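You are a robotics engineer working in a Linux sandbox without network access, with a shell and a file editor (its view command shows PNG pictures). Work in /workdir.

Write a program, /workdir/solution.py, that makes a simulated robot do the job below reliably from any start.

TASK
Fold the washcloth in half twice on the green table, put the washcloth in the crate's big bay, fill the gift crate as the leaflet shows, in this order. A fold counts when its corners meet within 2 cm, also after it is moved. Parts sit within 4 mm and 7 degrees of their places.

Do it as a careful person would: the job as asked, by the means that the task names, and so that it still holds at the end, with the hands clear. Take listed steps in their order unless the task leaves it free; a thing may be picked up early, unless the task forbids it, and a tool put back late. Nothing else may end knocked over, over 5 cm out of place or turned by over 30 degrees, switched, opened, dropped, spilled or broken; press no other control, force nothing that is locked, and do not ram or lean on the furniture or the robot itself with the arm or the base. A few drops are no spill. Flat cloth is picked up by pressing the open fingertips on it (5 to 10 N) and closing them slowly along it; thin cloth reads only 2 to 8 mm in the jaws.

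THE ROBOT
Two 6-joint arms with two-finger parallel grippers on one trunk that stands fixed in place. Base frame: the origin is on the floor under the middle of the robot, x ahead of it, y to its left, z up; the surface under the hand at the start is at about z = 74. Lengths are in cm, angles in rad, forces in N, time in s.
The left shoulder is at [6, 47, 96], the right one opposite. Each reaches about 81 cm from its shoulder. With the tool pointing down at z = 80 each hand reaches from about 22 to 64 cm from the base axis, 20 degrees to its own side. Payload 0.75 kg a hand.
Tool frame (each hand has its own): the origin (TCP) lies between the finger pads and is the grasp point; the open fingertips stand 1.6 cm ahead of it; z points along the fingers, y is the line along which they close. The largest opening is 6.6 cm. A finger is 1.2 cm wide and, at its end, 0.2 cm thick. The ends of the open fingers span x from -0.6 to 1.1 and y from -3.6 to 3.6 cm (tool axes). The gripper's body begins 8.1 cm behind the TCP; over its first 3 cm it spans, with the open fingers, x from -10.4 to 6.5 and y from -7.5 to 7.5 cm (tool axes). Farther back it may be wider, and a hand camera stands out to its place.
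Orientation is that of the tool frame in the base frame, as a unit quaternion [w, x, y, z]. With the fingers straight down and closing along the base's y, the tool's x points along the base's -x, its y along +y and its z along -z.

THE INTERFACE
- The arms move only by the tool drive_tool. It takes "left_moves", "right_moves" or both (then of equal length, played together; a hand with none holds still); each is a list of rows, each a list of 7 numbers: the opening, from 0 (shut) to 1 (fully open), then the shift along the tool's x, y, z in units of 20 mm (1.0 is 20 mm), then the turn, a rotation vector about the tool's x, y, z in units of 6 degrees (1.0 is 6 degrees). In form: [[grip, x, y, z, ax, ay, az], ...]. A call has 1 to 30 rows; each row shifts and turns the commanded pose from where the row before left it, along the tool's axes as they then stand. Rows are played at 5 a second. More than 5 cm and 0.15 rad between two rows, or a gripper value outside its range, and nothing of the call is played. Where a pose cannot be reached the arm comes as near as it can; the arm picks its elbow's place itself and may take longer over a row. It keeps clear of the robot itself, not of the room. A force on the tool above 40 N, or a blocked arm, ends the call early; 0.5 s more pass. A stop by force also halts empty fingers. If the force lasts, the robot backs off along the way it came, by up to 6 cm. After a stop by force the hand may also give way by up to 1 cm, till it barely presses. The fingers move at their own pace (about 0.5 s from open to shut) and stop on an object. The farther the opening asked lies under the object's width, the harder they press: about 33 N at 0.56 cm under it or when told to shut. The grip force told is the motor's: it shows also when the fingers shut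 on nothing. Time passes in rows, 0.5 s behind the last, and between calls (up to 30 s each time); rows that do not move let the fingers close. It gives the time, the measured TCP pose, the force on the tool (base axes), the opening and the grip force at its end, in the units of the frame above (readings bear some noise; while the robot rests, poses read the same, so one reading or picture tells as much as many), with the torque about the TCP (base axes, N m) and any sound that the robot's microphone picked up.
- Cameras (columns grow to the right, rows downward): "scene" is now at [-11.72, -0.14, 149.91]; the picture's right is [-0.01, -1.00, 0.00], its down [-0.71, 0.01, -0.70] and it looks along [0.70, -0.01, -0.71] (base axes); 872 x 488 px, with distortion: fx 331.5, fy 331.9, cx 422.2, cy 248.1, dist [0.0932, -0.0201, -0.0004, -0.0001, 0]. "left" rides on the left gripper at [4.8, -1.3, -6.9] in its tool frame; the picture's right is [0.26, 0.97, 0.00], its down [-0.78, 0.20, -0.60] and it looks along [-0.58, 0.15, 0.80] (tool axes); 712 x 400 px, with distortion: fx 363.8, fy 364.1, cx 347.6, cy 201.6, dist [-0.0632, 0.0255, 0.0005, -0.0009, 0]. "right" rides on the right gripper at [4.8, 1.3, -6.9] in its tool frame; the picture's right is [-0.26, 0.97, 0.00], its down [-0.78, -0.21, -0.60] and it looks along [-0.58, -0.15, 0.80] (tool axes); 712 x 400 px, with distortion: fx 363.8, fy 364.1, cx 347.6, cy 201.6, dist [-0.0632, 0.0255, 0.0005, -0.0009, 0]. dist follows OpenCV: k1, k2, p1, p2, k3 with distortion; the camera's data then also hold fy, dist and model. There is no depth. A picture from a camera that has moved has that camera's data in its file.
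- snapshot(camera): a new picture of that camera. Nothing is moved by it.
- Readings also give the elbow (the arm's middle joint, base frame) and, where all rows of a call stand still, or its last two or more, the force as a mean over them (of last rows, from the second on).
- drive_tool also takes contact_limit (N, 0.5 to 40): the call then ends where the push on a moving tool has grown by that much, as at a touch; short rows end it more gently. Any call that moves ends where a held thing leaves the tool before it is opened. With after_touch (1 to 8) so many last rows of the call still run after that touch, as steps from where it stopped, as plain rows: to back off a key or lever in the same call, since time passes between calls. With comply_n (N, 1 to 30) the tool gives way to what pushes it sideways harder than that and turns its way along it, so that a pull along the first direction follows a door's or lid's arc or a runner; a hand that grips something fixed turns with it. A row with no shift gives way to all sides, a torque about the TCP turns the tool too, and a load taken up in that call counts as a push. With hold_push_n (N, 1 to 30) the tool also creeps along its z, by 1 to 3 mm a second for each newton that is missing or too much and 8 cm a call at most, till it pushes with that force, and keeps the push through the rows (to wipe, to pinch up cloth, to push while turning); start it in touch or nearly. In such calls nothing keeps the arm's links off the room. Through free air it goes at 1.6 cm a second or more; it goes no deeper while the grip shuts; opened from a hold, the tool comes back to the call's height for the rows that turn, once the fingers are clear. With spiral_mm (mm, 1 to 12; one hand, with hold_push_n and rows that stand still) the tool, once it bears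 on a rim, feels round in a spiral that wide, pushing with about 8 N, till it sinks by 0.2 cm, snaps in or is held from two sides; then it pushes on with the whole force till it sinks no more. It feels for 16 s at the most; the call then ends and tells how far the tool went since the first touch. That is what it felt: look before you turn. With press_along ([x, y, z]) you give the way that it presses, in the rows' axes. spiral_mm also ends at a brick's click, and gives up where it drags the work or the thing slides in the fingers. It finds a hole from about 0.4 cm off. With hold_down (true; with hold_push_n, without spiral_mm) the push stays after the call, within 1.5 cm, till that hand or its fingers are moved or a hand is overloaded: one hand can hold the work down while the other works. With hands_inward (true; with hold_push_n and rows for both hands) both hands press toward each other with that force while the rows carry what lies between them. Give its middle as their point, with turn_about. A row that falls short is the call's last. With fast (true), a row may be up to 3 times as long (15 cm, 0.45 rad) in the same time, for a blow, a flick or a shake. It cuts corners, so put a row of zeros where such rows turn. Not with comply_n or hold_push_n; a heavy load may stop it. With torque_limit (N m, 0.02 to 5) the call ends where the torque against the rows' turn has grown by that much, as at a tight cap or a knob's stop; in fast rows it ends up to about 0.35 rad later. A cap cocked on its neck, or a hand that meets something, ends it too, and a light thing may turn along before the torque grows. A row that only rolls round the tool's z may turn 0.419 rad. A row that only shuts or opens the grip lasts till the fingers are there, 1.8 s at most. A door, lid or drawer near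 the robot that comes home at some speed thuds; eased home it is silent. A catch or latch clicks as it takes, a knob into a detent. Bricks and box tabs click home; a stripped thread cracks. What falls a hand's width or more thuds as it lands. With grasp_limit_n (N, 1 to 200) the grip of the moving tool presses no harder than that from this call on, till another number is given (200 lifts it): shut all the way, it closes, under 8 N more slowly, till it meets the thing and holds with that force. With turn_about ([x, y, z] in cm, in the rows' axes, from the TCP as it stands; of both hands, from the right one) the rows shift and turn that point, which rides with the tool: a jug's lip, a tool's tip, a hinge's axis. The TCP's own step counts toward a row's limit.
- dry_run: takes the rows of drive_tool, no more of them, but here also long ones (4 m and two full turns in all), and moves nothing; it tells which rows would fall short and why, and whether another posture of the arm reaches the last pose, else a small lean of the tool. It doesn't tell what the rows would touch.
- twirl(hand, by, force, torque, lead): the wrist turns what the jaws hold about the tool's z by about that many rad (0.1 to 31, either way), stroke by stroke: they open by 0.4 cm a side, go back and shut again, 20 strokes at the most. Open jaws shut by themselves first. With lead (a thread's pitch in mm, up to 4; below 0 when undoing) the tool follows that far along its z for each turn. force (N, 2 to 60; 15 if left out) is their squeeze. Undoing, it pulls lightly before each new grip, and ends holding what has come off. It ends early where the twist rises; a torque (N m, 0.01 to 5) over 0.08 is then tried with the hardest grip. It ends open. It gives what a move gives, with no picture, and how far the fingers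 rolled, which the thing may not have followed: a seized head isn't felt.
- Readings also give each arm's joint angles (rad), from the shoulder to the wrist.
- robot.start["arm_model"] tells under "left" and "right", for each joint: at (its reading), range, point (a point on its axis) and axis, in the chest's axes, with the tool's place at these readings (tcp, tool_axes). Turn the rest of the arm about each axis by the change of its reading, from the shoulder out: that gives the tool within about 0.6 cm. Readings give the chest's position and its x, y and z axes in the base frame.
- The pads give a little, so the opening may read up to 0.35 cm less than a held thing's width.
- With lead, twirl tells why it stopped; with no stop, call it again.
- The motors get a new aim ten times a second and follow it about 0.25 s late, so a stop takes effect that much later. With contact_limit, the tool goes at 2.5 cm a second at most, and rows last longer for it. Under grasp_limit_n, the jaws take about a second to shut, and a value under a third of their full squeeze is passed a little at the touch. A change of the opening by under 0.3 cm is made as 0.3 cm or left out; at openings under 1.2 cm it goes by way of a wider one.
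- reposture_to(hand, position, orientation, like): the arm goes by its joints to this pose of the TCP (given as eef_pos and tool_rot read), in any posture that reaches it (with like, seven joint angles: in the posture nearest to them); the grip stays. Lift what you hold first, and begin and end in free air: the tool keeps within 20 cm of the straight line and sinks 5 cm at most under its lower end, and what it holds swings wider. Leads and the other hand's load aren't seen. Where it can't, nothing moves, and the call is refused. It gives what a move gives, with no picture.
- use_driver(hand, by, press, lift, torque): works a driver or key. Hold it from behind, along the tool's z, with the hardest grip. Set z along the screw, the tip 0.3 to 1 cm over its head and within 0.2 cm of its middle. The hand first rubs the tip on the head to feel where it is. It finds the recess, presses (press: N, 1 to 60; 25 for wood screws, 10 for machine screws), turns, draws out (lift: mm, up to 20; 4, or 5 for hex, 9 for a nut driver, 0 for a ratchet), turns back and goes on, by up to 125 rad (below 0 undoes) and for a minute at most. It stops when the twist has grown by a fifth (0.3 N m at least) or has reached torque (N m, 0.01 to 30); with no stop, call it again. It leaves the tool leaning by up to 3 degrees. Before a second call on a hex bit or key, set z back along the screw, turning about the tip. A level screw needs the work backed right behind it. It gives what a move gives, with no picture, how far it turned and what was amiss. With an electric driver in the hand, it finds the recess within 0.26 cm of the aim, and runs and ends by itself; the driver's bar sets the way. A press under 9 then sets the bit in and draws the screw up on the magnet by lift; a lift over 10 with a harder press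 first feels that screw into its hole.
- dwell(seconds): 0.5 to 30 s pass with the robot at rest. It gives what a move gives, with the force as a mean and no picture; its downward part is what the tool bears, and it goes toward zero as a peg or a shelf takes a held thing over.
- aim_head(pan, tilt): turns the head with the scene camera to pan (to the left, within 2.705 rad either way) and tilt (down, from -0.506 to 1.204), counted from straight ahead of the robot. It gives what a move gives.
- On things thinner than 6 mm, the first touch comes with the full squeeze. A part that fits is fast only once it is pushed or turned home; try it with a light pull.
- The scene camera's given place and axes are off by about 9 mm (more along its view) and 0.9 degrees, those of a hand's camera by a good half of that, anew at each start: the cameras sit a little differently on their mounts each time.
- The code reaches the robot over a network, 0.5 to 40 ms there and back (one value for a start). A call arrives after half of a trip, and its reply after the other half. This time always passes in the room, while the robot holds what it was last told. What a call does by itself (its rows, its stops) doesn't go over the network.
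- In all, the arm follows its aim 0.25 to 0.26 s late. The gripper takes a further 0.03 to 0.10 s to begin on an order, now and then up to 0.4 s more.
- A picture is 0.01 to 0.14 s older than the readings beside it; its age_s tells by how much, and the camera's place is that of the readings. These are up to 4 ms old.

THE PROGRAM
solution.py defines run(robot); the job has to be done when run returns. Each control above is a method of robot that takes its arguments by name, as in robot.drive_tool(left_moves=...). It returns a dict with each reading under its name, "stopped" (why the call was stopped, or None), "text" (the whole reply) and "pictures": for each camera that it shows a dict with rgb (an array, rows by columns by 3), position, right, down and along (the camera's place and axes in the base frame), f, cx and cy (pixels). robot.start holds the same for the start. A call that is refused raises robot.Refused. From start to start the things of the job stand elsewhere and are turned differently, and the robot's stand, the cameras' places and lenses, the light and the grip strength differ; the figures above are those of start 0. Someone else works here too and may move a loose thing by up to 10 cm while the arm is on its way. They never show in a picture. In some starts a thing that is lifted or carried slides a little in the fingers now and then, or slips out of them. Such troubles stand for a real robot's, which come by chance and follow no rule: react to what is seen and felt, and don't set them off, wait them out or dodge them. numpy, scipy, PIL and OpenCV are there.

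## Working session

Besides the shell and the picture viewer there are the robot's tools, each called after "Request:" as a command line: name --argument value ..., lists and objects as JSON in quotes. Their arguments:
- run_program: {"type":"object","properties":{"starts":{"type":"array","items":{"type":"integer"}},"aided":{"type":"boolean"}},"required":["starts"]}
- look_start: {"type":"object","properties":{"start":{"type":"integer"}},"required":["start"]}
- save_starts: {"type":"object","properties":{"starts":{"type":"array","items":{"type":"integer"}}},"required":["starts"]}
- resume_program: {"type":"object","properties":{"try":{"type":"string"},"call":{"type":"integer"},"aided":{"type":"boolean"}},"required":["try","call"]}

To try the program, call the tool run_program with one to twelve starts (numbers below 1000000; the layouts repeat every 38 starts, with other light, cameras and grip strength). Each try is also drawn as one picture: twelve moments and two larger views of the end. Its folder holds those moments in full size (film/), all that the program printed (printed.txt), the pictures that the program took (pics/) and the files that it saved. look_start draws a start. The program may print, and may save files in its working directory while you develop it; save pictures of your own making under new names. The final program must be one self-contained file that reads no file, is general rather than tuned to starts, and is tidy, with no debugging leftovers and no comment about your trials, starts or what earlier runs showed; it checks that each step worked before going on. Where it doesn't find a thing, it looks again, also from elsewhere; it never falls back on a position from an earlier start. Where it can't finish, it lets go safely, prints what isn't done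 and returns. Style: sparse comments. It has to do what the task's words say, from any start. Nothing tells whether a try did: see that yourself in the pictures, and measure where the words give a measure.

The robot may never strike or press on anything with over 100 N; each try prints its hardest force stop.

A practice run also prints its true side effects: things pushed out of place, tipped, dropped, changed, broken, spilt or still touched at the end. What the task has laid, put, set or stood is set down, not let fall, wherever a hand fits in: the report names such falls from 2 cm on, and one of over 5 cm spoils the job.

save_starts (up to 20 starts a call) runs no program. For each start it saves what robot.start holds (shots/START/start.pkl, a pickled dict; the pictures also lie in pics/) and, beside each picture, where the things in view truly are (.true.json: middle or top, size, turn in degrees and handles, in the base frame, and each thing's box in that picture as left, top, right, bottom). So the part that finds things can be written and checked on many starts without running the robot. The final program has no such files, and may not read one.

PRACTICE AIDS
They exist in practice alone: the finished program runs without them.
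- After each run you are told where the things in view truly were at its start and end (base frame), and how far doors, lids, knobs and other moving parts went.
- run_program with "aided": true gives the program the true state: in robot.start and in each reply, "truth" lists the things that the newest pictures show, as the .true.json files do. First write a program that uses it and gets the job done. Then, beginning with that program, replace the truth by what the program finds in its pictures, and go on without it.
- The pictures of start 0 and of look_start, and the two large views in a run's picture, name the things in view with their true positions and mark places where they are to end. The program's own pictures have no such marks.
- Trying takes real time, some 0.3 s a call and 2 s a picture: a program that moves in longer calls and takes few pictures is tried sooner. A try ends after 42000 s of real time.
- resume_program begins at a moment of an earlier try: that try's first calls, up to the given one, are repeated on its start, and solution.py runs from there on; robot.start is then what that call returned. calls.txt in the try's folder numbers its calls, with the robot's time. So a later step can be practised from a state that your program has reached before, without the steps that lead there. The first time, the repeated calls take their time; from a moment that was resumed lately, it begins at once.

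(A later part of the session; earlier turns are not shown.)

```bash
cd /workdir && cat src/f_cloth.py
```

```text
from src.e_setup import *


# The washcloth

SHEET = 29.6
SKEW = 28
DRAPE = ((19, 15.8, 12), (18, 14.8, 15), (9.6, 11.8, 50), (4.3, 6, 55), (0, 1.2, 30))
STRIP = np.array([(x, y, z) for y in np.linspace(-15.4, 15.4, 22) for x in np.linspace(-2, 21, 17)
                  for z in ((0.5,) if x < 14 else (1.2, 5))])


def sharp_corner(P, corner, inward):
    """Where the two edges that leave a corner of an outline meet."""
    lines = []
    for turn in (45, -45):
        d = rz(turn)[:2, :2] @ inward
        n = vec(-d[1], d[0])
        along, off, fit = (P - corner) @ d, (P - corner) @ n, vec(0, 0)
        for within in (1.5, 0.6, 0.25):
            m = (along > 1) & (along < 6) & (np.abs(off - np.polyval(fit, along)) < np.minimum(within, 0.8 * along))
            if m.sum() < 15 or np.ptp(along[m]) < 1.5:
                return corner
            fit = np.polyfit(along[m], off[m], 1)
        lines.append((n - fit[0] * d, fit[1]))
    return corner + np.linalg.solve([line[0] for line in lines], [line[1] for line in lines])


def squared(P):
    """The frame of the smallest rectangle round an outline, its x most nearly ahead, and the outline in it."""
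    middle, _, _, yaw = rectangle(P)
    T = pose((*middle, TABLE), rexp(Z * ((yaw + np.pi / 4) % (np.pi / 2) - np.pi / 4)))
    return T, apply(inv(T), P)


def ends(Q, row, within=1.2):
    """The right and the left end of an outline along one of its rows; NaN where it does not show."""
    y = Q[np.abs(Q[:, 0] - row) < within, 1]
    return [np.median(y[m]) if m.sum() > 3 else np.nan for m in (y < y.min(initial=99) + 0.8, y > y.max(initial=-99) - 0.8)]


def edge_pose(T, row, y, height, roll, lean):
    """Fingertips at a place of the frame T, closing along its y; a roll swings them that way."""
    return T @ tip_pose(vec(row, y, height), rx(roll) @ facing(0, lean))


def edge_pinch(T, row, edge, lean, opening, bunch, heights, rolls):
    """Poses for a pinch in which one finger pins the cloth while the other pushes its edge up against it."""
    return [edge_pose(T, row, edge - 0.55 + (opening + k * (opening - bunch)) / 2, np.interp(k, (0, 1), heights),
                      np.interp(k, (0, 1), rolls), lean) for k in np.linspace(0, 1, 11)]


def crease_pinch(T, row, edge, lean):
    """The roll keeps the outer finger on the table, where it scoops up the lowest layer too."""
    return edge_pinch(T, row, edge, lean, 6.5, 1.6, (0.6, 0.4), (12, 28))


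def fold_way(T, row, right, middle, lean):
    """Poses that carry the strip's right end from above its middle most of the way over to the left end."""
    stop = 2 * middle - right - 7.2
    return [edge_pose(T, row + 0.2, y, height, roll, lean) for y, height, roll in
            ((middle - 6, 9, 10), (middle - 1, 8.5, 18), (stop - 2, 6.8, 26), (stop, 4.6, 30))]


def followed(before, after):
    """How the left end of an outline has moved."""
    after = after[after[:, 1] > after[:, 1].max() - 9]
    M, tree = pose(Y * (after[:, 1].max() - before[:, 1].max())), cKDTree(before)
    for _ in range(40):
        gap, nearest = tree.query(apply(inv(M), after))
        near = gap <= np.percentile(gap, 90)
        P, Q = before[nearest[near]], after[near]
        C = (P - P.mean(0)).T @ (Q - Q.mean(0))
        R = rexp(Z * np.arctan2(C[0, 1] - C[1, 0], C[0, 0] + C[1, 1]))
        M = pose(Q.mean(0) - R @ P.mean(0), R)
    return M


def off_middle(Q, tips):
    """How far the line midway between an outline's near and far edge lies beyond each fingertip."""
    rows = [(y, Q[np.abs(Q[:, 1] - y) < 0.5, 0]) for y in np.arange(-11.0, 12)]
    middles = [(y, (np.median(x[x < -4]) + np.median(x[x > 4])) / 2) for y, x in rows if (x < -4).any() and (x > 4).any()]
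    if len(middles) < 6:
        return np.zeros(len(tips))
    slope, offset = theilslopes(*np.array(middles).T[::-1], method="joint")[:2]
    return offset + slope * tips[:, 1] - tips[:, 0]


def drape_way(arm, T, half, lean):
    """Poses that lay the hanging cloth down toward the robot; a flat descent keeps its edges from tucking in."""
    return [T @ tip_pose(vec(x, arm.side * half, height), ry(-tilt) @ facing(-90 * arm.side, lean))
            for x, height, tilt in DRAPE]


class Cramped(Trouble):
    pass


class Folding(Setup):
    def outline(self, height, bare=False):
        """The cloth's outline in the scene camera's picture; with bare, only where the table shows beside it."""
        view = self.world.look()
        mask = cv2.morphologyEx(view.mask("cloth").astype(np.uint8), cv2.MORPH_OPEN, np.ones((3, 3)))
        if mask.sum() < 300:
            return np.zeros((0, 3))
        warm = view.img[..., 0] + view.img[..., 1] - 2 * view.img[..., 2]
        level = (np.median(warm[mask > 0]) + np.median(warm[view.mask("table")])) / 2
        warm = np.where(cv2.dilate(mask, np.ones((5, 5))) > 0, warm, 0)
        warm = np.where(cv2.morphologyEx(mask, cv2.MORPH_CLOSE, np.ones((7, 7))) > 0, np.maximum(warm, level + 20), warm)
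        uv = (blobs(cv2.resize(warm.astype(np.float32), None, fx=3, fy=3) > level, 0)[0] - 1) / 3
        if bare:
            uv = uv[view.sample(uv, cv2.blur(view.mask("table").astype(np.float32), (7, 7))) > 0.2]
        return on_plane(view, self.world.camera(view), uv, TABLE + height)

    def pinch(self, poses, outline, opening, bunch, push, least):
        """Presses the open fingertips on the cloth, closes them along it and lifts. Tells whether all hands hold."""
        body = self.body
        above = {arm: shifted(T[0], 3.2 * Z) for arm, T in poses.items()}
        for arm in poses:
            arm.opening = opening
        self.travel(above)
        body.settle(above, 0.2)
        now = self.outline(outline[0, 2] - TABLE, bare=True)
        if len(now) < 50 or np.median(cKDTree(outline).query(now)[0]) > 0.5:
            return False
        stopped = self.sweep({arm: T[:1] for arm, T in poses.items()}, 0.8)
        stopped = stopped or body.play({arm: [arm.aim] * 4 for arm in poses}, hold_push_n=push)
        stopped = stopped or body.play({arm: [arm.joints(U) for U in T[1:] + T[-1:]] for arm, T in poses.items()},
                                       {arm: [*np.linspace(opening, bunch, 11)[1:], 0] for arm in poses},
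                                       hold_push_n=push)
        body.note("pinch", stopped, [(untwist(inv(T[-1]) @ arm.tool())[:3], arm.width) for arm, T in poses.items()])
        if stopped or min(arm.width for arm in poses) < least:
            body.play({arm: [arm.aim] * 2 for arm in poses}, {arm: [opening] for arm in poses})
        stopped = self.sweep({arm: [shifted(T[-1], 3.5 * Z)] for arm, T in poses.items()}, 1.2) or stopped
        for arm in poses:
            body.anchor(arm)
        body.note("lifted", stopped, [arm.width for arm in poses])
        return not stopped and all(least <= arm.width < bunch + 1 for arm in poses)

    def make_room(self):
        """Draws the crate 2 cm away from the cloth, by the wall between its bays."""
        arm, crate = self.right, self.world.place("crate")
        way = [edge_pose(crate, 0, y, height, 0, 5) for y, height in ((0, 8), (0, 3.5), (-4.9, 3.5), (-1, 3.5), (-1, 8))]
        arm.opening = 1.0
        self.travel({arm: way[0]})
        self.sweep({arm: way[1:]}, 0.8)
        self.world.loosen("crate", 0.7)

    def strip_places(self, least):
        """Frames in which the cloth can be laid down as a strip and folded again, the roomiest first."""
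        world, places = self.world, []
        crate = world.place("crate")
        finger = np.array([(x, -18.7, 0) for x in (6, 10.5)])
        for yaw in range(-20, 21, 5):
            for x in np.arange(27.5, 44, 1.5):
                for y in crate[1, 3] + np.arange(33, 41, 0.4):
                    T = pose((x, y, TABLE), rz(yaw))
                    P = apply(T, STRIP)
                    if P[:, 0].min() > world.front + 1:
                        room = min(1.2, world.clearance(P, floor=False) + 0.3,
                                   apply(inv(crate) @ T, finger)[:, 1].min() - 17.0)
                        places.append((room - 0.015 * abs(yaw) - 0.03 * x - 0.02 * y, room, T))
        for _, room, T in sorted(places, key=lambda place: -place[0]):
            if room > least and self.second_plan(T, 6.8, -15.4, 0) is not None:
                yield T

    def second_plan(self, T, row, right, middle):
        """The pinch for the second fold, its lean, and the frame to which the strip is drawn to be within reach."""
        arm = self.right
        for least, lean in ((least, lean) for least in (0.2, -0.2) for lean in (5, 15, 25)):
            pinch = edge_pinch(T, row, right, lean, 5.4, 0.9, (0.3, 0.4), (4, 8))
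            for pull in np.arange(0, 13, 1.5) if self.fits(arm, pinch[:1], 5.4, least=least) else ():
                U = T @ pose(-pull * Y)
                way = fold_way(U, row, right, middle, lean)
                if self.fits(arm, [*way, shifted(way[-1], 6.8 * T[:3, 1] - 2 * Z)], 1) and self.fits(
                        arm, crease_pinch(U, row, middle + 2, max(lean, 12))[::10], 6.5):
                    return pinch, lean, U
        return None

    def drape_plan(self, T, corners, room):
        """For both hands: poses that pinch the cloth on its middle line, and those that lay it down."""
        pinches = {}
        for arm, (near, far) in ((self.left, corners[[0, 3]]), (self.right, corners[[1, 2]])):
            pinches[arm] = []
            for least, inset, lean in product((0.5, 0.1), (3.6, 4.1, 5.45), (9, 13, 5, 17, 21, 25, 29)):
                p = vec(*(near + far) / 2 - arm.side * vec(0.25, inset) + (0.1, 0), 0.25 + 0.45 * np.sin(np.radians(lean - 5)))
                pinch = [T @ tip_pose(p, facing(-90 * arm.side - SKEW * max(0, 1 - k / 9), lean)) @ pose(-0.45 * X)
                         for k in range(11)]
                if self.fits(arm, [pinch[0], pinch[-1]], 5, least=least) and arm.reaches(shifted(pinch[-1], 10 * Z)):
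                    pinches[arm].append((pinch, SHEET / 2 - inset - 0.5, lean))
        for strip in self.strip_places(room) if all(pinches.values()) else ():
            plan = {}
            for arm in self.arms:
                for pinch, half, lean in pinches[arm][:14]:
                    way = drape_way(arm, strip, half, lean)
                    if self.fits(arm, way, 1):
                        plan[arm] = pinch, [shifted(pinch[-1], 10 * Z), *way]
                        break
            if len(plan) == 2:
                return plan
        raise Cramped("there is no room to fold the washcloth")

    def fold_first(self, outline, room, picky):
        """Lifts the cloth by its middle line, so that the halves hang together, and lays it down.
        The fingers start askew: that shifts the halves by what the outer one loses in the second fold."""
        T, Q = squared(outline)
        Q = Q[:, :2]
        corners = np.array([sharp_corner(Q, Q[np.argmax(Q @ d)], -unit(vec(*d)))
                            for d in ((-1, 1), (-1, -1), (1, -1), (1, 1))])
        plan = self.drape_plan(T, corners, room)
        pinches = {arm: plan[arm][0] for arm in plan}
        if self.pinch(pinches, outline, 5.0, 0, 9, 0.15):
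            self.drape(T, plan, picky)
        else:
            self.spread(pinches)

    def drape(self, T, plan, picky):
        pinches = {arm: plan[arm][0] for arm in plan}
        if not self.held_evenly(T, pinches) and picky:
            return self.spread(pinches)
        if not self.sweep({arm: plan[arm][1][:2] for arm in plan}, 2.0):
            self.sweep({arm: plan[arm][1][2:] for arm in plan})
        self.body.play({arm: [arm.aim] * 3 + arm.line(shifted(arm.target(), 4 * Z), step=1.5) for arm in plan},
                       {arm: [1, 1.8] for arm in plan})

    def held_evenly(self, T, pinches):
        """Tells whether both halves are equally long. The hands lean out of the way, so that the far edge shows."""
        keys = {}
        for arm, pinch in pinches.items():
            poses = [shifted(pinch[-1] @ pose(1.6 * Z, ry(-lean)) @ pose(-1.6 * Z), 3.7 * Z) for lean in (22, 15, 8, 0)]
            keys[arm] = [next((U for U in poses if self.fits(arm, [U], 1)), poses[-1])]
        self.sweep(keys)
        tips = apply(inv(T), [apply(arm.tool(), 1.6 * Z) for arm in pinches])
        off = off_middle(apply(inv(T), self.outline(0.3, bare=True)), tips)
        self.body.note("off middle", off, tips)
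        return np.abs(off).max() < 1.15

    def spread(self, pinches):
        """Undoes a pinch: the fingers open while they press, which pushes the cloth flat again."""
        shut = {arm: pinch[-1:] for arm, pinch in pinches.items()}
        if any(arm.opening == 0 for arm in pinches) and not self.sweep(shut, 0.8):
            self.body.play({arm: [arm.aim] * 13 for arm in pinches},
                           {arm: [0, *np.linspace(0.6, OPEN, 11)] for arm in pinches}, hold_push_n=4)
        self.sweep({arm: [shifted(T[0], 5 * Z)] for arm, T in shut.items()}, 1.2)
        for arm in pinches:
            self.body.anchor(arm)

    def fold_second(self, outline):
        """Carries the strip's right end over until the crease lies on the strip's middle."""
        arm = self.right
        T, Q = squared(outline)
        row = Q[:, 0].max() - 6.7
        right, middle = ends(Q, row)[0], np.mean(ends(Q, row + 4))
        plan = self.second_plan(T, row, right, middle)
        if plan is None:
            raise Cramped("there is no room for the second fold")
        pinch, lean, drawn = plan
        if self.pinch({arm: pinch}, outline, 5.4, 0.9, 7, 0.53) and not self.sweep(
                {arm: fold_way(drawn, row, right, middle, lean)[:1]}):
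            T = T @ followed(Q, apply(inv(T), self.outline(outline[0, 2] - TABLE, bare=True)))
            self.body.note("drawn", untwist(inv(drawn) @ T), row, right, middle)
            if not self.sweep({arm: fold_way(T, row, right, middle, lean)[1:]}):
                self.lay_over(T, row, middle)
        self.release(arm, 5.0, 1)

    def lay_over(self, T, row, middle):
        """A high pull rolls the crease on; a low one rolls it only to a known place, and then drags the cloth.
        From that place a last, short high pull brings the ends together."""
        arm = self.right

        def pull(*steps):
            keys = [shifted(arm.target(), T[:3, :3] @ (0, y, z)) for y, z in steps]
            return arm.reaches(keys[-1] @ pose(2.2 * Y)) and not self.sweep({arm: keys}, 0.6)

        def measure():
            Q = apply(inv(T), self.outline(1.2, bare=True))
            return ends(Q[Q[:, 1] < middle + 4], row - 1, 4)[0] - middle, ends(Q, row - 3, 2.5)[1]

        crease, first = measure()
        self.body.note("crease high", crease, first)
        for _ in range(5):
            if not crease < -0.5 or not pull((min(-crease, 1.0), 0)):
                break
            crease = measure()[0]
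            self.body.note("crease high", crease)
        pull((0.4, -2))
        if crease < 0.1:
            for _ in range(5):
                if not pull((0.8, 0)) or not measure()[1] - first < 0.2:
                    break
            pull((0.1, 2), (0.4, 0))

    def release(self, arm, opening, side):
        """Opens while the finger that lies on the cloth stays where it is, and draws back."""
        T, widths = arm.target(), np.linspace(min(arm.width, opening), opening, 5)
        path = [arm.joints(T @ pose(Y * side * (width - widths[0]) / 2)) for width in widths[1:]]
        path += arm.line(arm.tool(path[-1]) @ pose(-7 * Z), start=path[-1])
        self.body.play({arm: path}, {arm: widths[1:]})

    def stow(self, outline):
        """Takes the folded cloth by its last crease and draws it over the crate's rim into the big bay,
        just so far that its loose edges slide down the walls, which square them."""
        arm, world = self.right, self.world
        T, Q = squared(outline)

        def way(x=1.3, end=6.0):
            return [edge_pose(world.place("crate"), x, y, height, roll, 5) for y, height, roll in
                    ((22, 7.3, 10), (14.1, 7.3, 5), (11, 5.6, 5), (8.5, 4.3, 5), (end, 1.9, 8), (6.0, 1.9, 8))]

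        for lean in (5, 12, 19, 26):
            pinch = crease_pinch(T, 0, ends(Q, 0)[0], lean)
            if self.fits(arm, [pinch[0], pinch[-1], shifted(pinch[-1], 3.5 * Z)], 6.5) and self.fits(arm, way(), 1.5):
                break
        else:
            raise Trouble("the folded washcloth is out of reach")
        if self.pinch({arm: pinch}, outline, 6.5, 1.6, 7, 0.7) and not self.sweep({arm: way()[:1]}):
            world.track(world.look(), "crate")
            Q = apply(inv(world.place("crate")), self.outline(1.3))
            corner = max(Q[Q[:, 1] > 26], key=lambda p: p[0] + p[1], default=(8.6, 28.5, 0))
            x = np.clip(10.6 - corner[0], 1.2, 2.7)
            if not self.sweep({arm: way(x)[1:3]}):
                trailing = ends(apply(inv(world.place("crate")), self.outline(5.2)), 7, 3)[1]
                self.body.note("trailing", corner, trailing)
                self.sweep({arm: way(x, np.clip(24.6 - np.nan_to_num(trailing), 3.0, 6.0))[3:]}, 1.0)
        self.release(arm, 6.4, -1)
        arm.opening = OPEN

    def pack_cloth(self):
        """Does to the cloth whatever its shape shows to be next."""
        folds = nudges = 0
        for attempt in range(12):
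            self.survey()
            for pan in PANS:
                self.gaze(pan)
                outline = self.outline((0.3, 0.8, 1.3)[folds])
                if len(outline):
                    break
            else:
                raise Trouble("the washcloth was not found")
            T, Q = squared(outline)
            size = np.ptp(Q[:, :2], axis=0)
            self.body.note("cloth", T[:2, 3], size)
            if folds == 2 and (np.abs(apply(inv(self.world.place("crate")), T[:3, 3])[:2] - (0, 6.7)) < 4).all():
                return
            halved = size < 0.65 * SHEET
            folds = int(halved.sum())
            if (size < np.where(halved, 0.42, 0.85) * SHEET).any() or (halved[1] and not halved[0]):
                raise Trouble("the washcloth lies crumpled")
            try:
                if folds:
                    (self.fold_second, self.stow)[folds - 1](outline)
                else:
                    self.fold_first(outline, -0.5 if nudges else 0.5, picky=attempt < 3 + nudges)
            except Cramped:
                if nudges == 2:
                    raise
                nudges += 1
                self.make_room()
        raise Trouble("the washcloth could not be picked up")
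```

```bash
cd /workdir && cat t48.py && cat lab2.py m35.py && for r in 081 085; do python3 t48.py $r; done; ls runs | tail -20
```

```text
import glob,re,numpy as np,sys
np.set_printoptions(precision=1,suppress=True,linewidth=200)
for f in sorted(glob.glob('runs/*/log.txt')):
    if f[5:8]<(sys.argv[1] if len(sys.argv)>1 else '0'): continue
    t=open(f).read(); g=lambda k:[np.array(m.split(),float).reshape(4,3) for m in re.findall(r'CORNERS '+k+r' \[([^\]]*)\]',t)]
    if not g('before fold_first') or not g('before fold_second'): continue
    C0=g('before fold_first')[0][:,:2]; d=C0-C0.mean(0); o=[np.argmax(d@k) for k in ((-1,1),(-1,1*1),(1,-1),(1,1))]
    o=[np.argmax(d@k) for k in ((-1,1),(1,1),(1,-1),(-1,-1))]
    C=g('before fold_second')[-1][o,:2]; y=(C[0]+C[1]-C[2]-C[3]); y/=np.linalg.norm(y); R=np.array([(y[1],-y[0]),y])
    mx=lambda C:round(float(np.linalg.norm(C[:,None,:2]-C[:,:2],axis=2).max()),2)
    s=f[5:18]+' strip '+str(R@(C[1]-C[0]))+str(R@(C[2]-C[3]))
    for k in ('before stow','end'):
        if g(k): C=g(k)[-1][o]; s+=f' |{k[-4:]} '+' '.join(str((R if k!='end' else np.eye(2))@(c-C[0])[:2]) for c in C[1:])+f' {mx(C)}'
    print(s,' off',re.findall(r'off middle \[([^\]]*)\]',t))
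def rel(job,tag,T=None,look=True):
    if look: job.world.look()
    t=job.body.robot.truth.get('washcloth',[{}])[0]; C=np.array(t.get('own_corners',np.zeros((4,3))))
    C=apply(inv(job.world.place('crate') if T is None else T),C); D=C[:,None]-C
    C=C[np.argsort(C[:,2])] if tag.startswith('!') else C
    note('REL',tag,C[0],'top',C[1]-C[0],'3rd',C[2]-C[0],'2nd',C[3]-C[0],'xy',np.linalg.norm(D[...,:2],axis=2).max(),'3d',np.linalg.norm(D,axis=2).max(),'w',job.right.width)
    return C
def fold2(self,outline,pts,dx=0.4):
    arm = self.right
    T, Q = squared(outline)
    row = Q[:, 0].max() - 6.7
    (right, _), (_, left), middle = ends(Q, row), ends(Q, row - 3, 2.5), np.mean(ends(Q, row + 4))
    pinch, lean, drawn = self.second_plan(T, row, right, middle)
    if self.pinch({arm: pinch}, outline, 5.4, 0.9, 7, 0.53) and not self.sweep({arm: fold_way(drawn, row, right, middle, lean)[:1]}):
        T = T @ followed(Q, apply(inv(T), self.outline(outline[0, 2] - TABLE, bare=True)))
        stop = 2 * middle - right - 4.65
        note('frame',row,right,middle,left,stop); rel(self,'start',T,False)
        for dy,h,roll,look in pts:
            self.sweep({arm:[edge_pose(T,row+dx,stop+dy,h,roll,lean)]})
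            if look:
                Q = apply(inv(T), self.outline(1.2, bare=True))
                crease, end = ends(Q[Q[:, 1] < middle + 4], row + 0.5, 2)[0], ends(Q, row - 3, 2.5)[1]
                note('crease',(dy,h),crease-middle,end-left,'net',crease-middle-end+left); rel(self,'at',T,False)
    self.release(arm, 5.0, 1); rel(self,'released',T)
    self.park(); Q=apply(inv(T),self.outline(1.2,bare=True)); rel(self,'parked',T,False)
    note('crease after',ends(Q,row+.5,2),ends(Q,row-3,2.5),ends(Q,row+4,1.5))
def stow2(self, outline, pts, side=-0.6, wide=6.4):
    arm, world = self.right, self.world
    T, Q = squared(outline); crate=world.place('crate'); lean=5
    pinch = crease_pinch(T, 0, ends(Q, 0)[0], lean)
    rel(self,'before',None,False)
    if not self.pinch({arm: pinch}, outline, 6.5, 1.6, 7, 0.7): return note('missed')
    rel(self,'pinched')
    for x,y,h,roll in pts:
        self.sweep({arm:[edge_pose(crate,x,y,h,roll,lean)]}); rel(self,f'y{y} h{h}')
    self.release(arm, wide, side); rel(self,'released')
def square(self, ys, x=2.5, h=0.9, lean=-15):
    arm, crate = self.right, self.world.place('crate')
    P=lambda y,h,l=lean: crate@tip_pose(vec(x,y,h),facing(90,l))
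    arm.opening=5.5
    self.travel({arm:P(ys[0]+1,7.5)}); self.body.settle({arm:P(ys[0]+1,7.5)},.2)
    self.sweep({arm:[P(ys[0],4),P(ys[0],h)]},.8); rel(self,'down')
    for y in ys[1:]:
        self.sweep({arm:[P(y,h)]},.4); rel(self,f'push {y}')
    self.sweep({arm:[P(ys[-1]-1,h+.3),P(ys[-1]-1,8)]},1); rel(self,'up')
    self.park(); rel(self,'end')
def stow3(self, outline, opening=6.5, bunch=1.6, heights=(.6,.8), rolls=(8,12), push=7, end_roll=8, ys=(6.4,)):
    arm, world = self.right, self.world
    T, Q = squared(outline); crate=world.place('crate'); lean=5
    pinch = edge_pinch(T, 0, ends(Q, 0)[0], lean, opening, bunch, heights, rolls)
    rel(self,'before',None,False)
    if not self.pinch({arm: pinch}, outline, opening, bunch, push, 0.7): return note('missed')
    rel(self,'pinched')
    P=lambda y,h,roll:edge_pose(crate,1.4,y,h,roll,lean)
    self.sweep({arm:[P(22,7.3,10),P(14.1,7.3,5),P(11,5.6,5)]})
    note('lag',ends(apply(inv(crate), self.outline(5.2)), 7, 3)[1]); rel(self,'rim',None,False)
    self.sweep({arm:[P(8.5,4.3,5)]},1.0)
    for y in ys: self.sweep({arm:[P(y,1.9,end_roll)]},1.0); rel(self,f'y{y}')
    self.release(arm, 6.4, -1); rel(self,'released')
@guarded
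def run(robot):
    job=Job(robot); rl=job.release
    def release(arm,o,s):
        if o>6: rel(job,'held')
        rl(arm,o,s)
    job.release=release
    do_steps(job,last=1); rel(job,'end',None,False)
081_start48/l strip [2.5 1.6][0.9 1.5] |stow [0.9 1.4] [1.3 0.2] [ 0.5 -0.3] 1.82 |end [-1.  0.] [-1.  -0.8] [-1.1 -1.6] 1.94  off ['0.01 0.35']
081_start58/l strip [0.9 0.8][-0.   0.8] |stow [0.8 0.7] [0.4 0.8] [ 0.5 -0.7] 1.5 |end [0.6 0. ] [0.5 0. ] [ 0.7 -1.3] 1.48  off ['-0.04  0.25']
081_start65/l strip [0.7 1.1][0.4 1.2] |stow [0.7 1.1] [0.1 1.3] [-0.1 -0. ] 1.35 |end [0.3 0. ] [-0.4  0. ] [-0.6 -0.7] 1.14  off ['0.24 0.11']
085_start38/l strip [0.7 1.1][0.5 1.3] |stow [0.7 1.1] [0.2 0.8] [-0.2 -0.2] 1.58 |end [0.3 0. ] [-0.1  0. ] [-0.4 -1. ] 1.22  off ['-0.05  0.33']
085_start39/l strip [0.9 1.2][0.7 1.2] |stow [1.  1.1] [0.5 1.4] [-0.1  0.2] 1.49 |end [ 1.3 -0.5] [ 1.1 -0.4] [ 0.8 -1.7] 1.88  off ['0.15 0.12']
085_start41/l strip [0.8 1. ][0.5 1.2] |stow [0.7 1. ] [0.1 1.3] [-0.2 -0.1] 1.43 |end [0.3 1.1] [-0.1  1.1] [-0.4  0.1] 1.22  off ['0.12 0.58']
085_start46/l strip [1.1 1.1][0.9 1.1] |stow [1.2 1.1] [1.3 0.7] [ 0.5 -0.3] 1.63 |end [1.1 0. ] [ 1.4 -0.2] [ 0.4 -1.1] 1.41  off ['0.15 0.51']
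085_start52/l strip [0.7 1.3][0.7 1.4] |stow [0.8 1.3] [0.3 1. ] [-1.   0.5] 1.97 |end [0.7 0.4] [ 0.4 -0.5] [-1.  -1.1] 2.27  off ['-0.02  0.2 ']
085_start38/l strip [0.7 1.1][0.5 1.3] |stow [0.7 1.1] [0.2 0.8] [-0.2 -0.2] 1.58 |end [0.3 0. ] [-0.1  0. ] [-0.4 -1. ] 1.22  off ['-0.05  0.33']
085_start39/l strip [0.9 1.2][0.7 1.2] |stow [1.  1.1] [0.5 1.4] [-0.1  0.2] 1.49 |end [ 1.3 -0.5] [ 1.1 -0.4] [ 0.8 -1.7] 1.88  off ['0.15 0.12']
085_start41/l strip [0.8 1. ][0.5 1.2] |stow [0.7 1. ] [0.1 1.3] [-0.2 -0.1] 1.43 |end [0.3 1.1] [-0.1  1.1] [-0.4  0.1] 1.22  off ['0.12 0.58']
085_start46/l strip [1.1 1.1][0.9 1.1] |stow [1.2 1.1] [1.3 0.7] [ 0.5 -0.3] 1.63 |end [1.1 0. ] [ 1.4 -0.2] [ 0.4 -1.1] 1.41  off ['0.15 0.51']
085_start52/l strip [0.7 1.3][0.7 1.4] |stow [0.8 1.3] [0.3 1. ] [-1.   0.5] 1.97 |end [0.7 0.4] [ 0.4 -0.5] [-1.  -1.1] 2.27  off ['-0.02  0.2 ']
076_start170
076_start179
077_start119
078_start119
079_start119
080_start38
080_start39
080_start48
080_start65
081_start48
081_start58
081_start65
082_start48
083_start48
084_start48
085_start38
085_start39
085_start41
085_start46
085_start52
```

```bash
cd /workdir && cat src/a_base.py src/c_robot.py
```

```text
from itertools import product

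import numpy as np
import cv2
from scipy.optimize import linprog
from scipy.spatial import cKDTree
from scipy.spatial.transform import Rotation
from scipy.stats import theilslopes

TABLE = 74.0
DOWN = np.diag([-1.0, 1.0, -1.0])
SIDE = {"left": 1.0, "right": -1.0}
X, Y, Z = np.eye(3)


def vec(*v):
    return np.array(v, float)


def unit(v):
    return v / (np.linalg.norm(v, axis=-1, keepdims=True) + 1e-12)


def rexp(v):
    return cv2.Rodrigues(np.asarray(v, float))[0]


def rlog(R):
    return Rotation.from_matrix(R).as_rotvec()


def rx(deg):
    return rexp(X * np.radians(deg))


def ry(deg):
    return rexp(Y * np.radians(deg))


def rz(deg):
    return rexp(Z * np.radians(deg))


def pose(p=(0, 0, 0), R=np.eye(3)):
    T = np.eye(4)
    T[:3, :3], T[:3, 3] = R, p
    return T


def inv(T):
    return pose(-T[:3, :3].T @ T[:3, 3], T[:3, :3].T)


def apply(T, P):
    return np.asarray(P, float) @ T[:3, :3].T + T[:3, 3]


def twist(v):
    return pose(v[:3], rexp(v[3:]))


def untwist(T):
    return np.r_[T[:3, 3], rlog(T[:3, :3])]


def shifted(T, d):
    return pose(T[:3, 3] + d, T[:3, :3])


def blend(A, B, t):
    R = A[:3, :3] @ rexp(t * rlog(A[:3, :3].T @ B[:3, :3]))
    return pose(A[:3, 3] + t * (B[:3, 3] - A[:3, 3]), R)
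from src.b_vision import *


# Arms

LOW = vec(-3.054, -1.815, 0.035, -3.054, -1.833, -3.054)
HIGH = vec(3.054, 1.222, 3.107, 3.054, 2.199, 3.054)
EASY_LOW = vec(-1.7, -1.3, 0.5, -2.6, 0.3, -2.93)
EASY_HIGH = vec(1.7, 1.15, 2.8, 2.6, 2.12, 2.93)
UPPER, FORE, HAND = vec(5.955, 0, 30), 30.0, 19.97
OPEN = 6.6
FINGER_LINES = (((0.877, 0.244, 1.45), (1.62, 1.802, -2.2)), ((0.3, -0.016, 1.516), (-0.3, -0.013, 1.494)),
                ((-0.139, -0.005, 1.45), (-1.956, 0.496, -3.6)))
FINGER_HULLS = (
    [(0.85, -0.02, 1.55), (0.85, 0.25, 1.55), (-0.2, -0.02, 1.55), (-0.2, 0.25, 1.55), (1.7, 1.95, -2.5),
     (1.9, 0.45, -3.6), (1.9, 2.3, -3.6), (-2.6, 0.6, -5.4), (-2.6, 2.3, -5.4)],
    [(x, y, z) for y in (0.45, 2.55) for x, z in ((1.9, -3.6), (2.6, -4.35), (2.9, -5.2), (2.7, -6.2), (-2.6, -6.2))])


def prism(outline, half, step=1.2):
    """Points round an outline in x and z, drawn out to either side in y."""
    corners = np.array(outline, float)
    rim = np.vstack([np.linspace(a, b, int(np.linalg.norm(b - a) / step) + 1, endpoint=False)
                     for a, b in zip(corners, np.roll(corners, -1, 0))])
    return np.array([(x, y, z) for x, z in rim for y in np.linspace(-half, half, int(2 * half / step) + 2)])


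FINGER = np.array([(x, y, z) for z in np.linspace(1.6, -8, 17)
                   for x in np.linspace(np.interp(-z, (-1.6, 3.6, 5), (-0.4, -2.4, -2.8)),
                                        np.interp(-z, (-1.6, 2.4, 3.6), (0.9, 1.9, 2.9)), 4)
                   for y in np.linspace(np.interp(-z, (0, 3.6), (0, 0.4)), np.interp(-z, (-1.6, 3.6), (0.27, 2.5)), 4)])
PALM = (prism([(-2.7, -8.1), (2.8, -8.1), (2.8, -10.7), (-2.7, -10.7)], 7.5),
        prism([(2.8, -8.3), (4.3, -7.6), (5.3, -6.8), (6.6, -8.2), (5.5, -9.4), (2.8, -9.2)], 2.2),
        prism([(-3.2, -11), (-6.2, -11.4), (-10.4, -9.7), (-11.4, -12), (-7.3, -14), (-3.2, -14)], 2.3))


class Trouble(Exception):
    pass


class Slip(Trouble):
    pass


def shoulder(name):
    return vec(6, 47 * SIDE[name], 96)


def links(name, q):
    s = -SIDE[name]
    T = pose(shoulder(name), rexp(Z * s * q[0]))
    out = [T]
    for p, turn in ((0 * Z, Y * q[1]), (UPPER, Y * q[2]), (FORE * Z, Z * s * q[3]), (0 * Z, Y * q[4]),
                    (HAND * Z, Z * s * q[5])):
        T = T @ pose(p, rexp(turn))
        out.append(T)
    return out


def forward(name, q):
    return links(name, q)[-1]


def inverse(name, T):
    s = -SIDE[name]
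    w = T[:3, 3] - HAND * T[:3, 2] - shoulder(name)
    upper, bend = np.linalg.norm(UPPER), np.arctan2(UPPER[0], UPPER[2])
    c = (w @ w - upper ** 2 - FORE ** 2) / (2 * upper * FORE)
    elbow = np.arccos(np.clip(c, -1, 1))
    lean = np.arctan2(np.hypot(w[0], w[1]), w[2]) - np.arctan2(FORE * np.sin(elbow), upper + FORE * np.cos(elbow))
    pan = np.arctan2(w[1], w[0])
    W = (rexp(Z * pan) @ rexp(Y * (lean + elbow))).T @ T[:3, :3]
    return vec(s * pan, lean - bend, elbow + bend, s * np.arctan2(W[1, 2], W[0, 2]),
               np.arccos(np.clip(W[2, 2], -1, 1)), s * np.arctan2(W[2, 1], -W[2, 0]))


def slopes(f, n, h=1e-4):
    """Twist of the pose f(x), in its own frame, for each part of x near 0."""
    back = inv(f(np.zeros(n)))
    return np.array([untwist(back @ f(h * e)) for e in np.eye(n)]).T / h


class Arm:
    """An arm whose poses are true ones: the readings' errors, once estimated, are taken out."""

    def __init__(self, name):
        self.name, self.side = name, SIDE[name]
        self.error = np.zeros(18)
        along, right = unit(vec(-0.577, 0.153 * self.side, 0.802)), unit(vec(0.256 * self.side, 0.967, 0))
        down = unit(np.cross(along, right))
        self.mount = pose((4.76, -1.26 * self.side, -7.0), np.c_[np.cross(down, along), down, along])
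        self.way, self.trim = np.zeros(6), np.zeros(6)
        self.opening = OPEN
        self.travel, self.load = np.zeros(6), np.zeros((0, 3))
        self.q = self.aim = self.command = self.width = self.force = None
        self.lost = True

    def read(self, reply):
        q = np.delete(np.array(reply[self.name + "_joint angles"], float), 2)
        T = forward(self.name, q)
        J = T[:3, :3] @ slopes(lambda d: forward(self.name, q + d), 6)[:3]
        self.q = q + J.T @ np.linalg.solve(J @ J.T + 100 * np.eye(3), reply[self.name + "_eef_pos"] - T[:3, 3])
        self.width = reply[self.name + "_grip_width"]
        self.force = np.array(reply[self.name + "_wrist_force"], float)

    def base(self, error):
        return pose(shoulder(self.name)) @ twist(error[:6]) @ pose(-shoulder(self.name))

    def tool(self, q=None, error=None):
        error = self.error if error is None else error
        return self.base(error) @ forward(self.name, (self.q if q is None else q) + error[6:12] + error[12:])

    def camera(self):
        return self.tool() @ self.mount

    def target(self):
        return self.tool(self.aim)

    def joints(self, T):
        return inverse(self.name, inv(self.base(self.error)) @ T) - self.error[6:12] - self.error[12:]

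    def reaches(self, T, spare=0.0):
        q = self.joints(T)
        return bool((q > EASY_LOW + spare).all() and (q < EASY_HIGH - spare).all())

    def stretch(self, q):
        return np.linalg.norm((links(self.name, q)[3][:3, 3] - shoulder(self.name))[:2])

    def order(self, q):
        """The pose to command so that the joints, with their sag and friction, come to q."""
        reach = self.stretch(q)
        sag = vec(0, -0.45 * reach, -5.5, 0, -3, 0)
        friction = vec(1.6, 0.8 + 0.23 * reach, 5.3, 2.6, 3.5, 2.0)
        self.way = np.where(np.abs(q - self.aim) > 7e-4, np.sign(q - self.aim), self.way)
        self.travel += np.abs(q - self.aim)
        self.aim = q
        return forward(self.name, np.clip(q + (sag + friction * self.way) / 1000 + self.trim, LOW + 0.02, HIGH - 0.02))

    def line(self, *poses, start=None, step=3.0, turn=0.1):
        """Joint angles, a row apart, along straight lines through the poses."""
        start = self.aim if start is None else start
        path, A = [], self.tool(start)
        for B in poses:
            d = untwist(inv(A) @ B)
            n = int(max(np.linalg.norm(d[:3]) / step, np.linalg.norm(d[3:]) / turn)) + 1
            path += [self.joints(blend(A, B, (i + 1) / n)) for i in range(n)]
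            A = B
        steps = np.abs(np.diff([start, *path], axis=0))
        if steps.max() > 0.6 or np.min(path, 0)[2] < 0.25 or (np.abs(np.array(path)[:, [3, 5]]) > 3.03).any():
            raise Trouble(f"the {self.name} arm cannot follow a path")
        return path

    def swing(self, goal, start=None, step=3.0, turn=0.1):
        """Joint angles, a row apart, as the joints turn evenly to those of goal."""
        start = self.aim if start is None else start
        T = [self.tool(start + (goal - start) * t) for t in np.linspace(0, 1, 7)]
        d = np.array([untwist(inv(a) @ b) for a, b in zip(T, T[1:])])
        n = int(6 * max(np.linalg.norm(d[:, :3], axis=1).max() / step, np.linalg.norm(d[:, 3:], axis=1).max() / turn))
        return [start + (goal - start) * t for t in np.linspace(0, 1, n + 2)[1:]]

    def eased(self, path):
        """Far out, the shoulder stalls unless it rises slowly."""
        rows = []
        for a, b in zip([self.aim, *path], path):
            n = int(max(0, a[1] - b[1]) / np.interp(self.stretch(a), (48, 53, 56), (0.15, 0.04, 0.018))) + 1
            rows += list(np.linspace(a, b, n + 1)[1:])
        return rows

    def finger_points(self, points, width=None):
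        half = Y * (self.width if width is None else width) / 2
        return [(np.array(points, float) + half) * (1, s, 1) for s in (-1, 1)]

    def hull(self, q, width=None):
        """Points of the hand and forearm, each with a radius, in the base frame."""
        frames = [self.base(self.error) @ T for T in links(self.name, q + self.error[6:12] + self.error[12:])]
        P = apply(frames[5], np.vstack([*self.finger_points(FINGER, self.opening if width is None else width),
                                        *PALM, self.load]))
        wrist = frames[3][:3, 3]
        spine = np.vstack([np.linspace(apply(frames[5], -13 * Z), wrist, 3), np.linspace(wrist, frames[2][:3, 3], 9)])
        return np.vstack([P, spine]), np.r_[np.zeros(len(P)), 3.5, 4.0, np.full(len(spine) - 2, 4.5)]

    def mask_fingers(self, view):
        for hull in FINGER_HULLS:
            for P in self.finger_points(hull):
                C = apply(inv(self.mount), P)
                C[:, 2] = np.maximum(C[:, 2], 0.3)
                view.cover((C[:, None] + np.linspace(0, 1, 9)[:, None, None, None] * (C[None] - C[:, None])).reshape(-1, 3))

    def mask_arm(self, view, camera):
        """Leaves this arm out of another camera's picture."""
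        frames = [inv(camera) @ self.base(self.error) @ T for T in links(self.name, self.q + self.error[6:12])]
        for P in (*self.finger_points(FINGER), *PALM):
            view.cover(apply(frames[5], P))
        joints = [apply(frames[5], -12 * Z), *(frames[i][:3, 3] for i in (3, 2, 1))]
        ball = 4.5 * unit(np.array(list(product((-1, 0, 1), repeat=3)), float))
        for a, b in zip(joints, joints[1:]):
            view.cover((np.linspace(a, b, 6)[:, None] + ball).reshape(-1, 3))

    def fit_mount(self, view):
        """Finds how the camera sits on the hand from the outline of the open fingers."""
        view.free[:] = True
        P, D, step = [], [], []
        for (a, b), n, sign in zip(np.array(FINGER_LINES), (30, 8, 30), (-1, 1, 1)):
            for s, p in zip((-1, 1), self.finger_points(a + np.linspace(0.03, 1, n)[:, None] * (b - a))):
                P.append(p)
                D.append(np.tile(unit(b - a) * (1, s, 1), (n, 1)))
                step.append(np.full((n, 3), 60.0 * s * sign))
        edges = np.vstack(P), np.vstack(D), np.vstack(step), np.ones(sum(map(len, P)))
        J = slopes(lambda d: inv(self.mount @ twist(d)), 6)
        cov = J @ np.diag(vec(0.4, 0.4, 0.65, 0.006, 0.006, 0.006) ** 2) @ J.T
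        nominal = inv(self.mount)
        fits = [fit_edges(view, M, edges, cov) for M in search_edges(view, nominal, edges, cov)]
        M, _, share = max(fits, key=lambda fit: fit[2])
        if share > 0.7:
            self.mount = inv(fit_edges(view, M, edges, cov, (2, 1.5, 1), nominal)[0])
        return share > 0.7


class Body:
    """Moves both arms."""

    def __init__(self, robot):
        self.robot = robot
        self.left, self.right = self.arms = Arm("left"), Arm("right")
        for arm in self.arms:
            arm.read(robot.start)
            arm.aim, arm.command = arm.q, forward(arm.name, arm.q)

    def note(self, *words):
        pass

    def call(self, control, **arguments):
        reply = getattr(self.robot, control)(**arguments)
        for arm in self.arms:
            arm.read(reply)
        return reply

    def anchor(self, arm):
        """Rows are relative; a move by the joints sets the commanded pose anew. Failing that, it is estimated."""
        arm.aim, arm.trim = arm.q, np.zeros(6)
        T = arm.command = arm.order(arm.q)
        x, y, z, w = Rotation.from_matrix(T[:3, :3]).as_quat().tolist()
        try:
            self.call("reposture_to", hand=arm.name, position=T[:3, 3].tolist(), orientation=[w, x, y, z])
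        except self.robot.Refused:
            arm.lost = True
        else:
            arm.lost = False

    def play(self, paths, openings=None, **options):
        """Plays joint paths of one or both arms together. Gives why it stopped early, or None."""
        count = max(map(len, paths.values()))
        for first in range(0, count, 30):
            moves = {}
            for arm, path in paths.items():
                rows = moves[arm.name + "_moves"] = []
                for i in range(first, min(first + 30, count)):
                    if openings and arm in openings:
                        arm.opening = openings[arm][min(i, len(openings[arm]) - 1)]
                    T = arm.order(path[min(i, len(path) - 1)])
                    d = untwist(inv(arm.command) @ T)
                    d /= max(1, np.linalg.norm(d[:3]) / 4.9, np.linalg.norm(d[3:]) / 0.148)
                    arm.command = arm.command @ twist(d)
                    rows.append(np.r_[np.clip(arm.opening / OPEN, 0, 1), d[:3] / 2, d[3:] / np.radians(6)].tolist())
            stopped = self.call("drive_tool", **moves, **options)["stopped"]
            for arm in paths:
                if stopped or np.abs(arm.q - arm.aim).max() > 0.15:
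                    arm.aim, arm.command, arm.lost = arm.q, forward(arm.name, arm.q), True
                    stopped = stopped or "fell short"
            if stopped:
                return stopped
        return None

    def go(self, arm, *poses, step=3.0, turn=0.1):
        return self.play({arm: arm.line(*poses, step=step, turn=turn)})

    def settle(self, goals, within=0.1, tries=4):
        """In free air, trims the commands until the tools rest at their goals."""
        for _ in range(tries):
            paths = {}
            for arm, T in goals.items():
                miss = untwist(inv(arm.tool()) @ T)
                if np.linalg.norm(miss[:3]) + 8 * np.linalg.norm(miss[3:]) > within:
                    arm.trim = np.clip(arm.trim + np.clip(arm.aim - arm.q, -0.02, 0.02), -0.04, 0.04)
                    arm.aim = arm.q
                    paths[arm] = arm.line(T)
            if not paths or self.play(paths):
                return

    def grip(self, arm, opening, rows=2, **options):
        return self.play({arm: [arm.aim] * rows}, {arm: [opening]}, **options)
```

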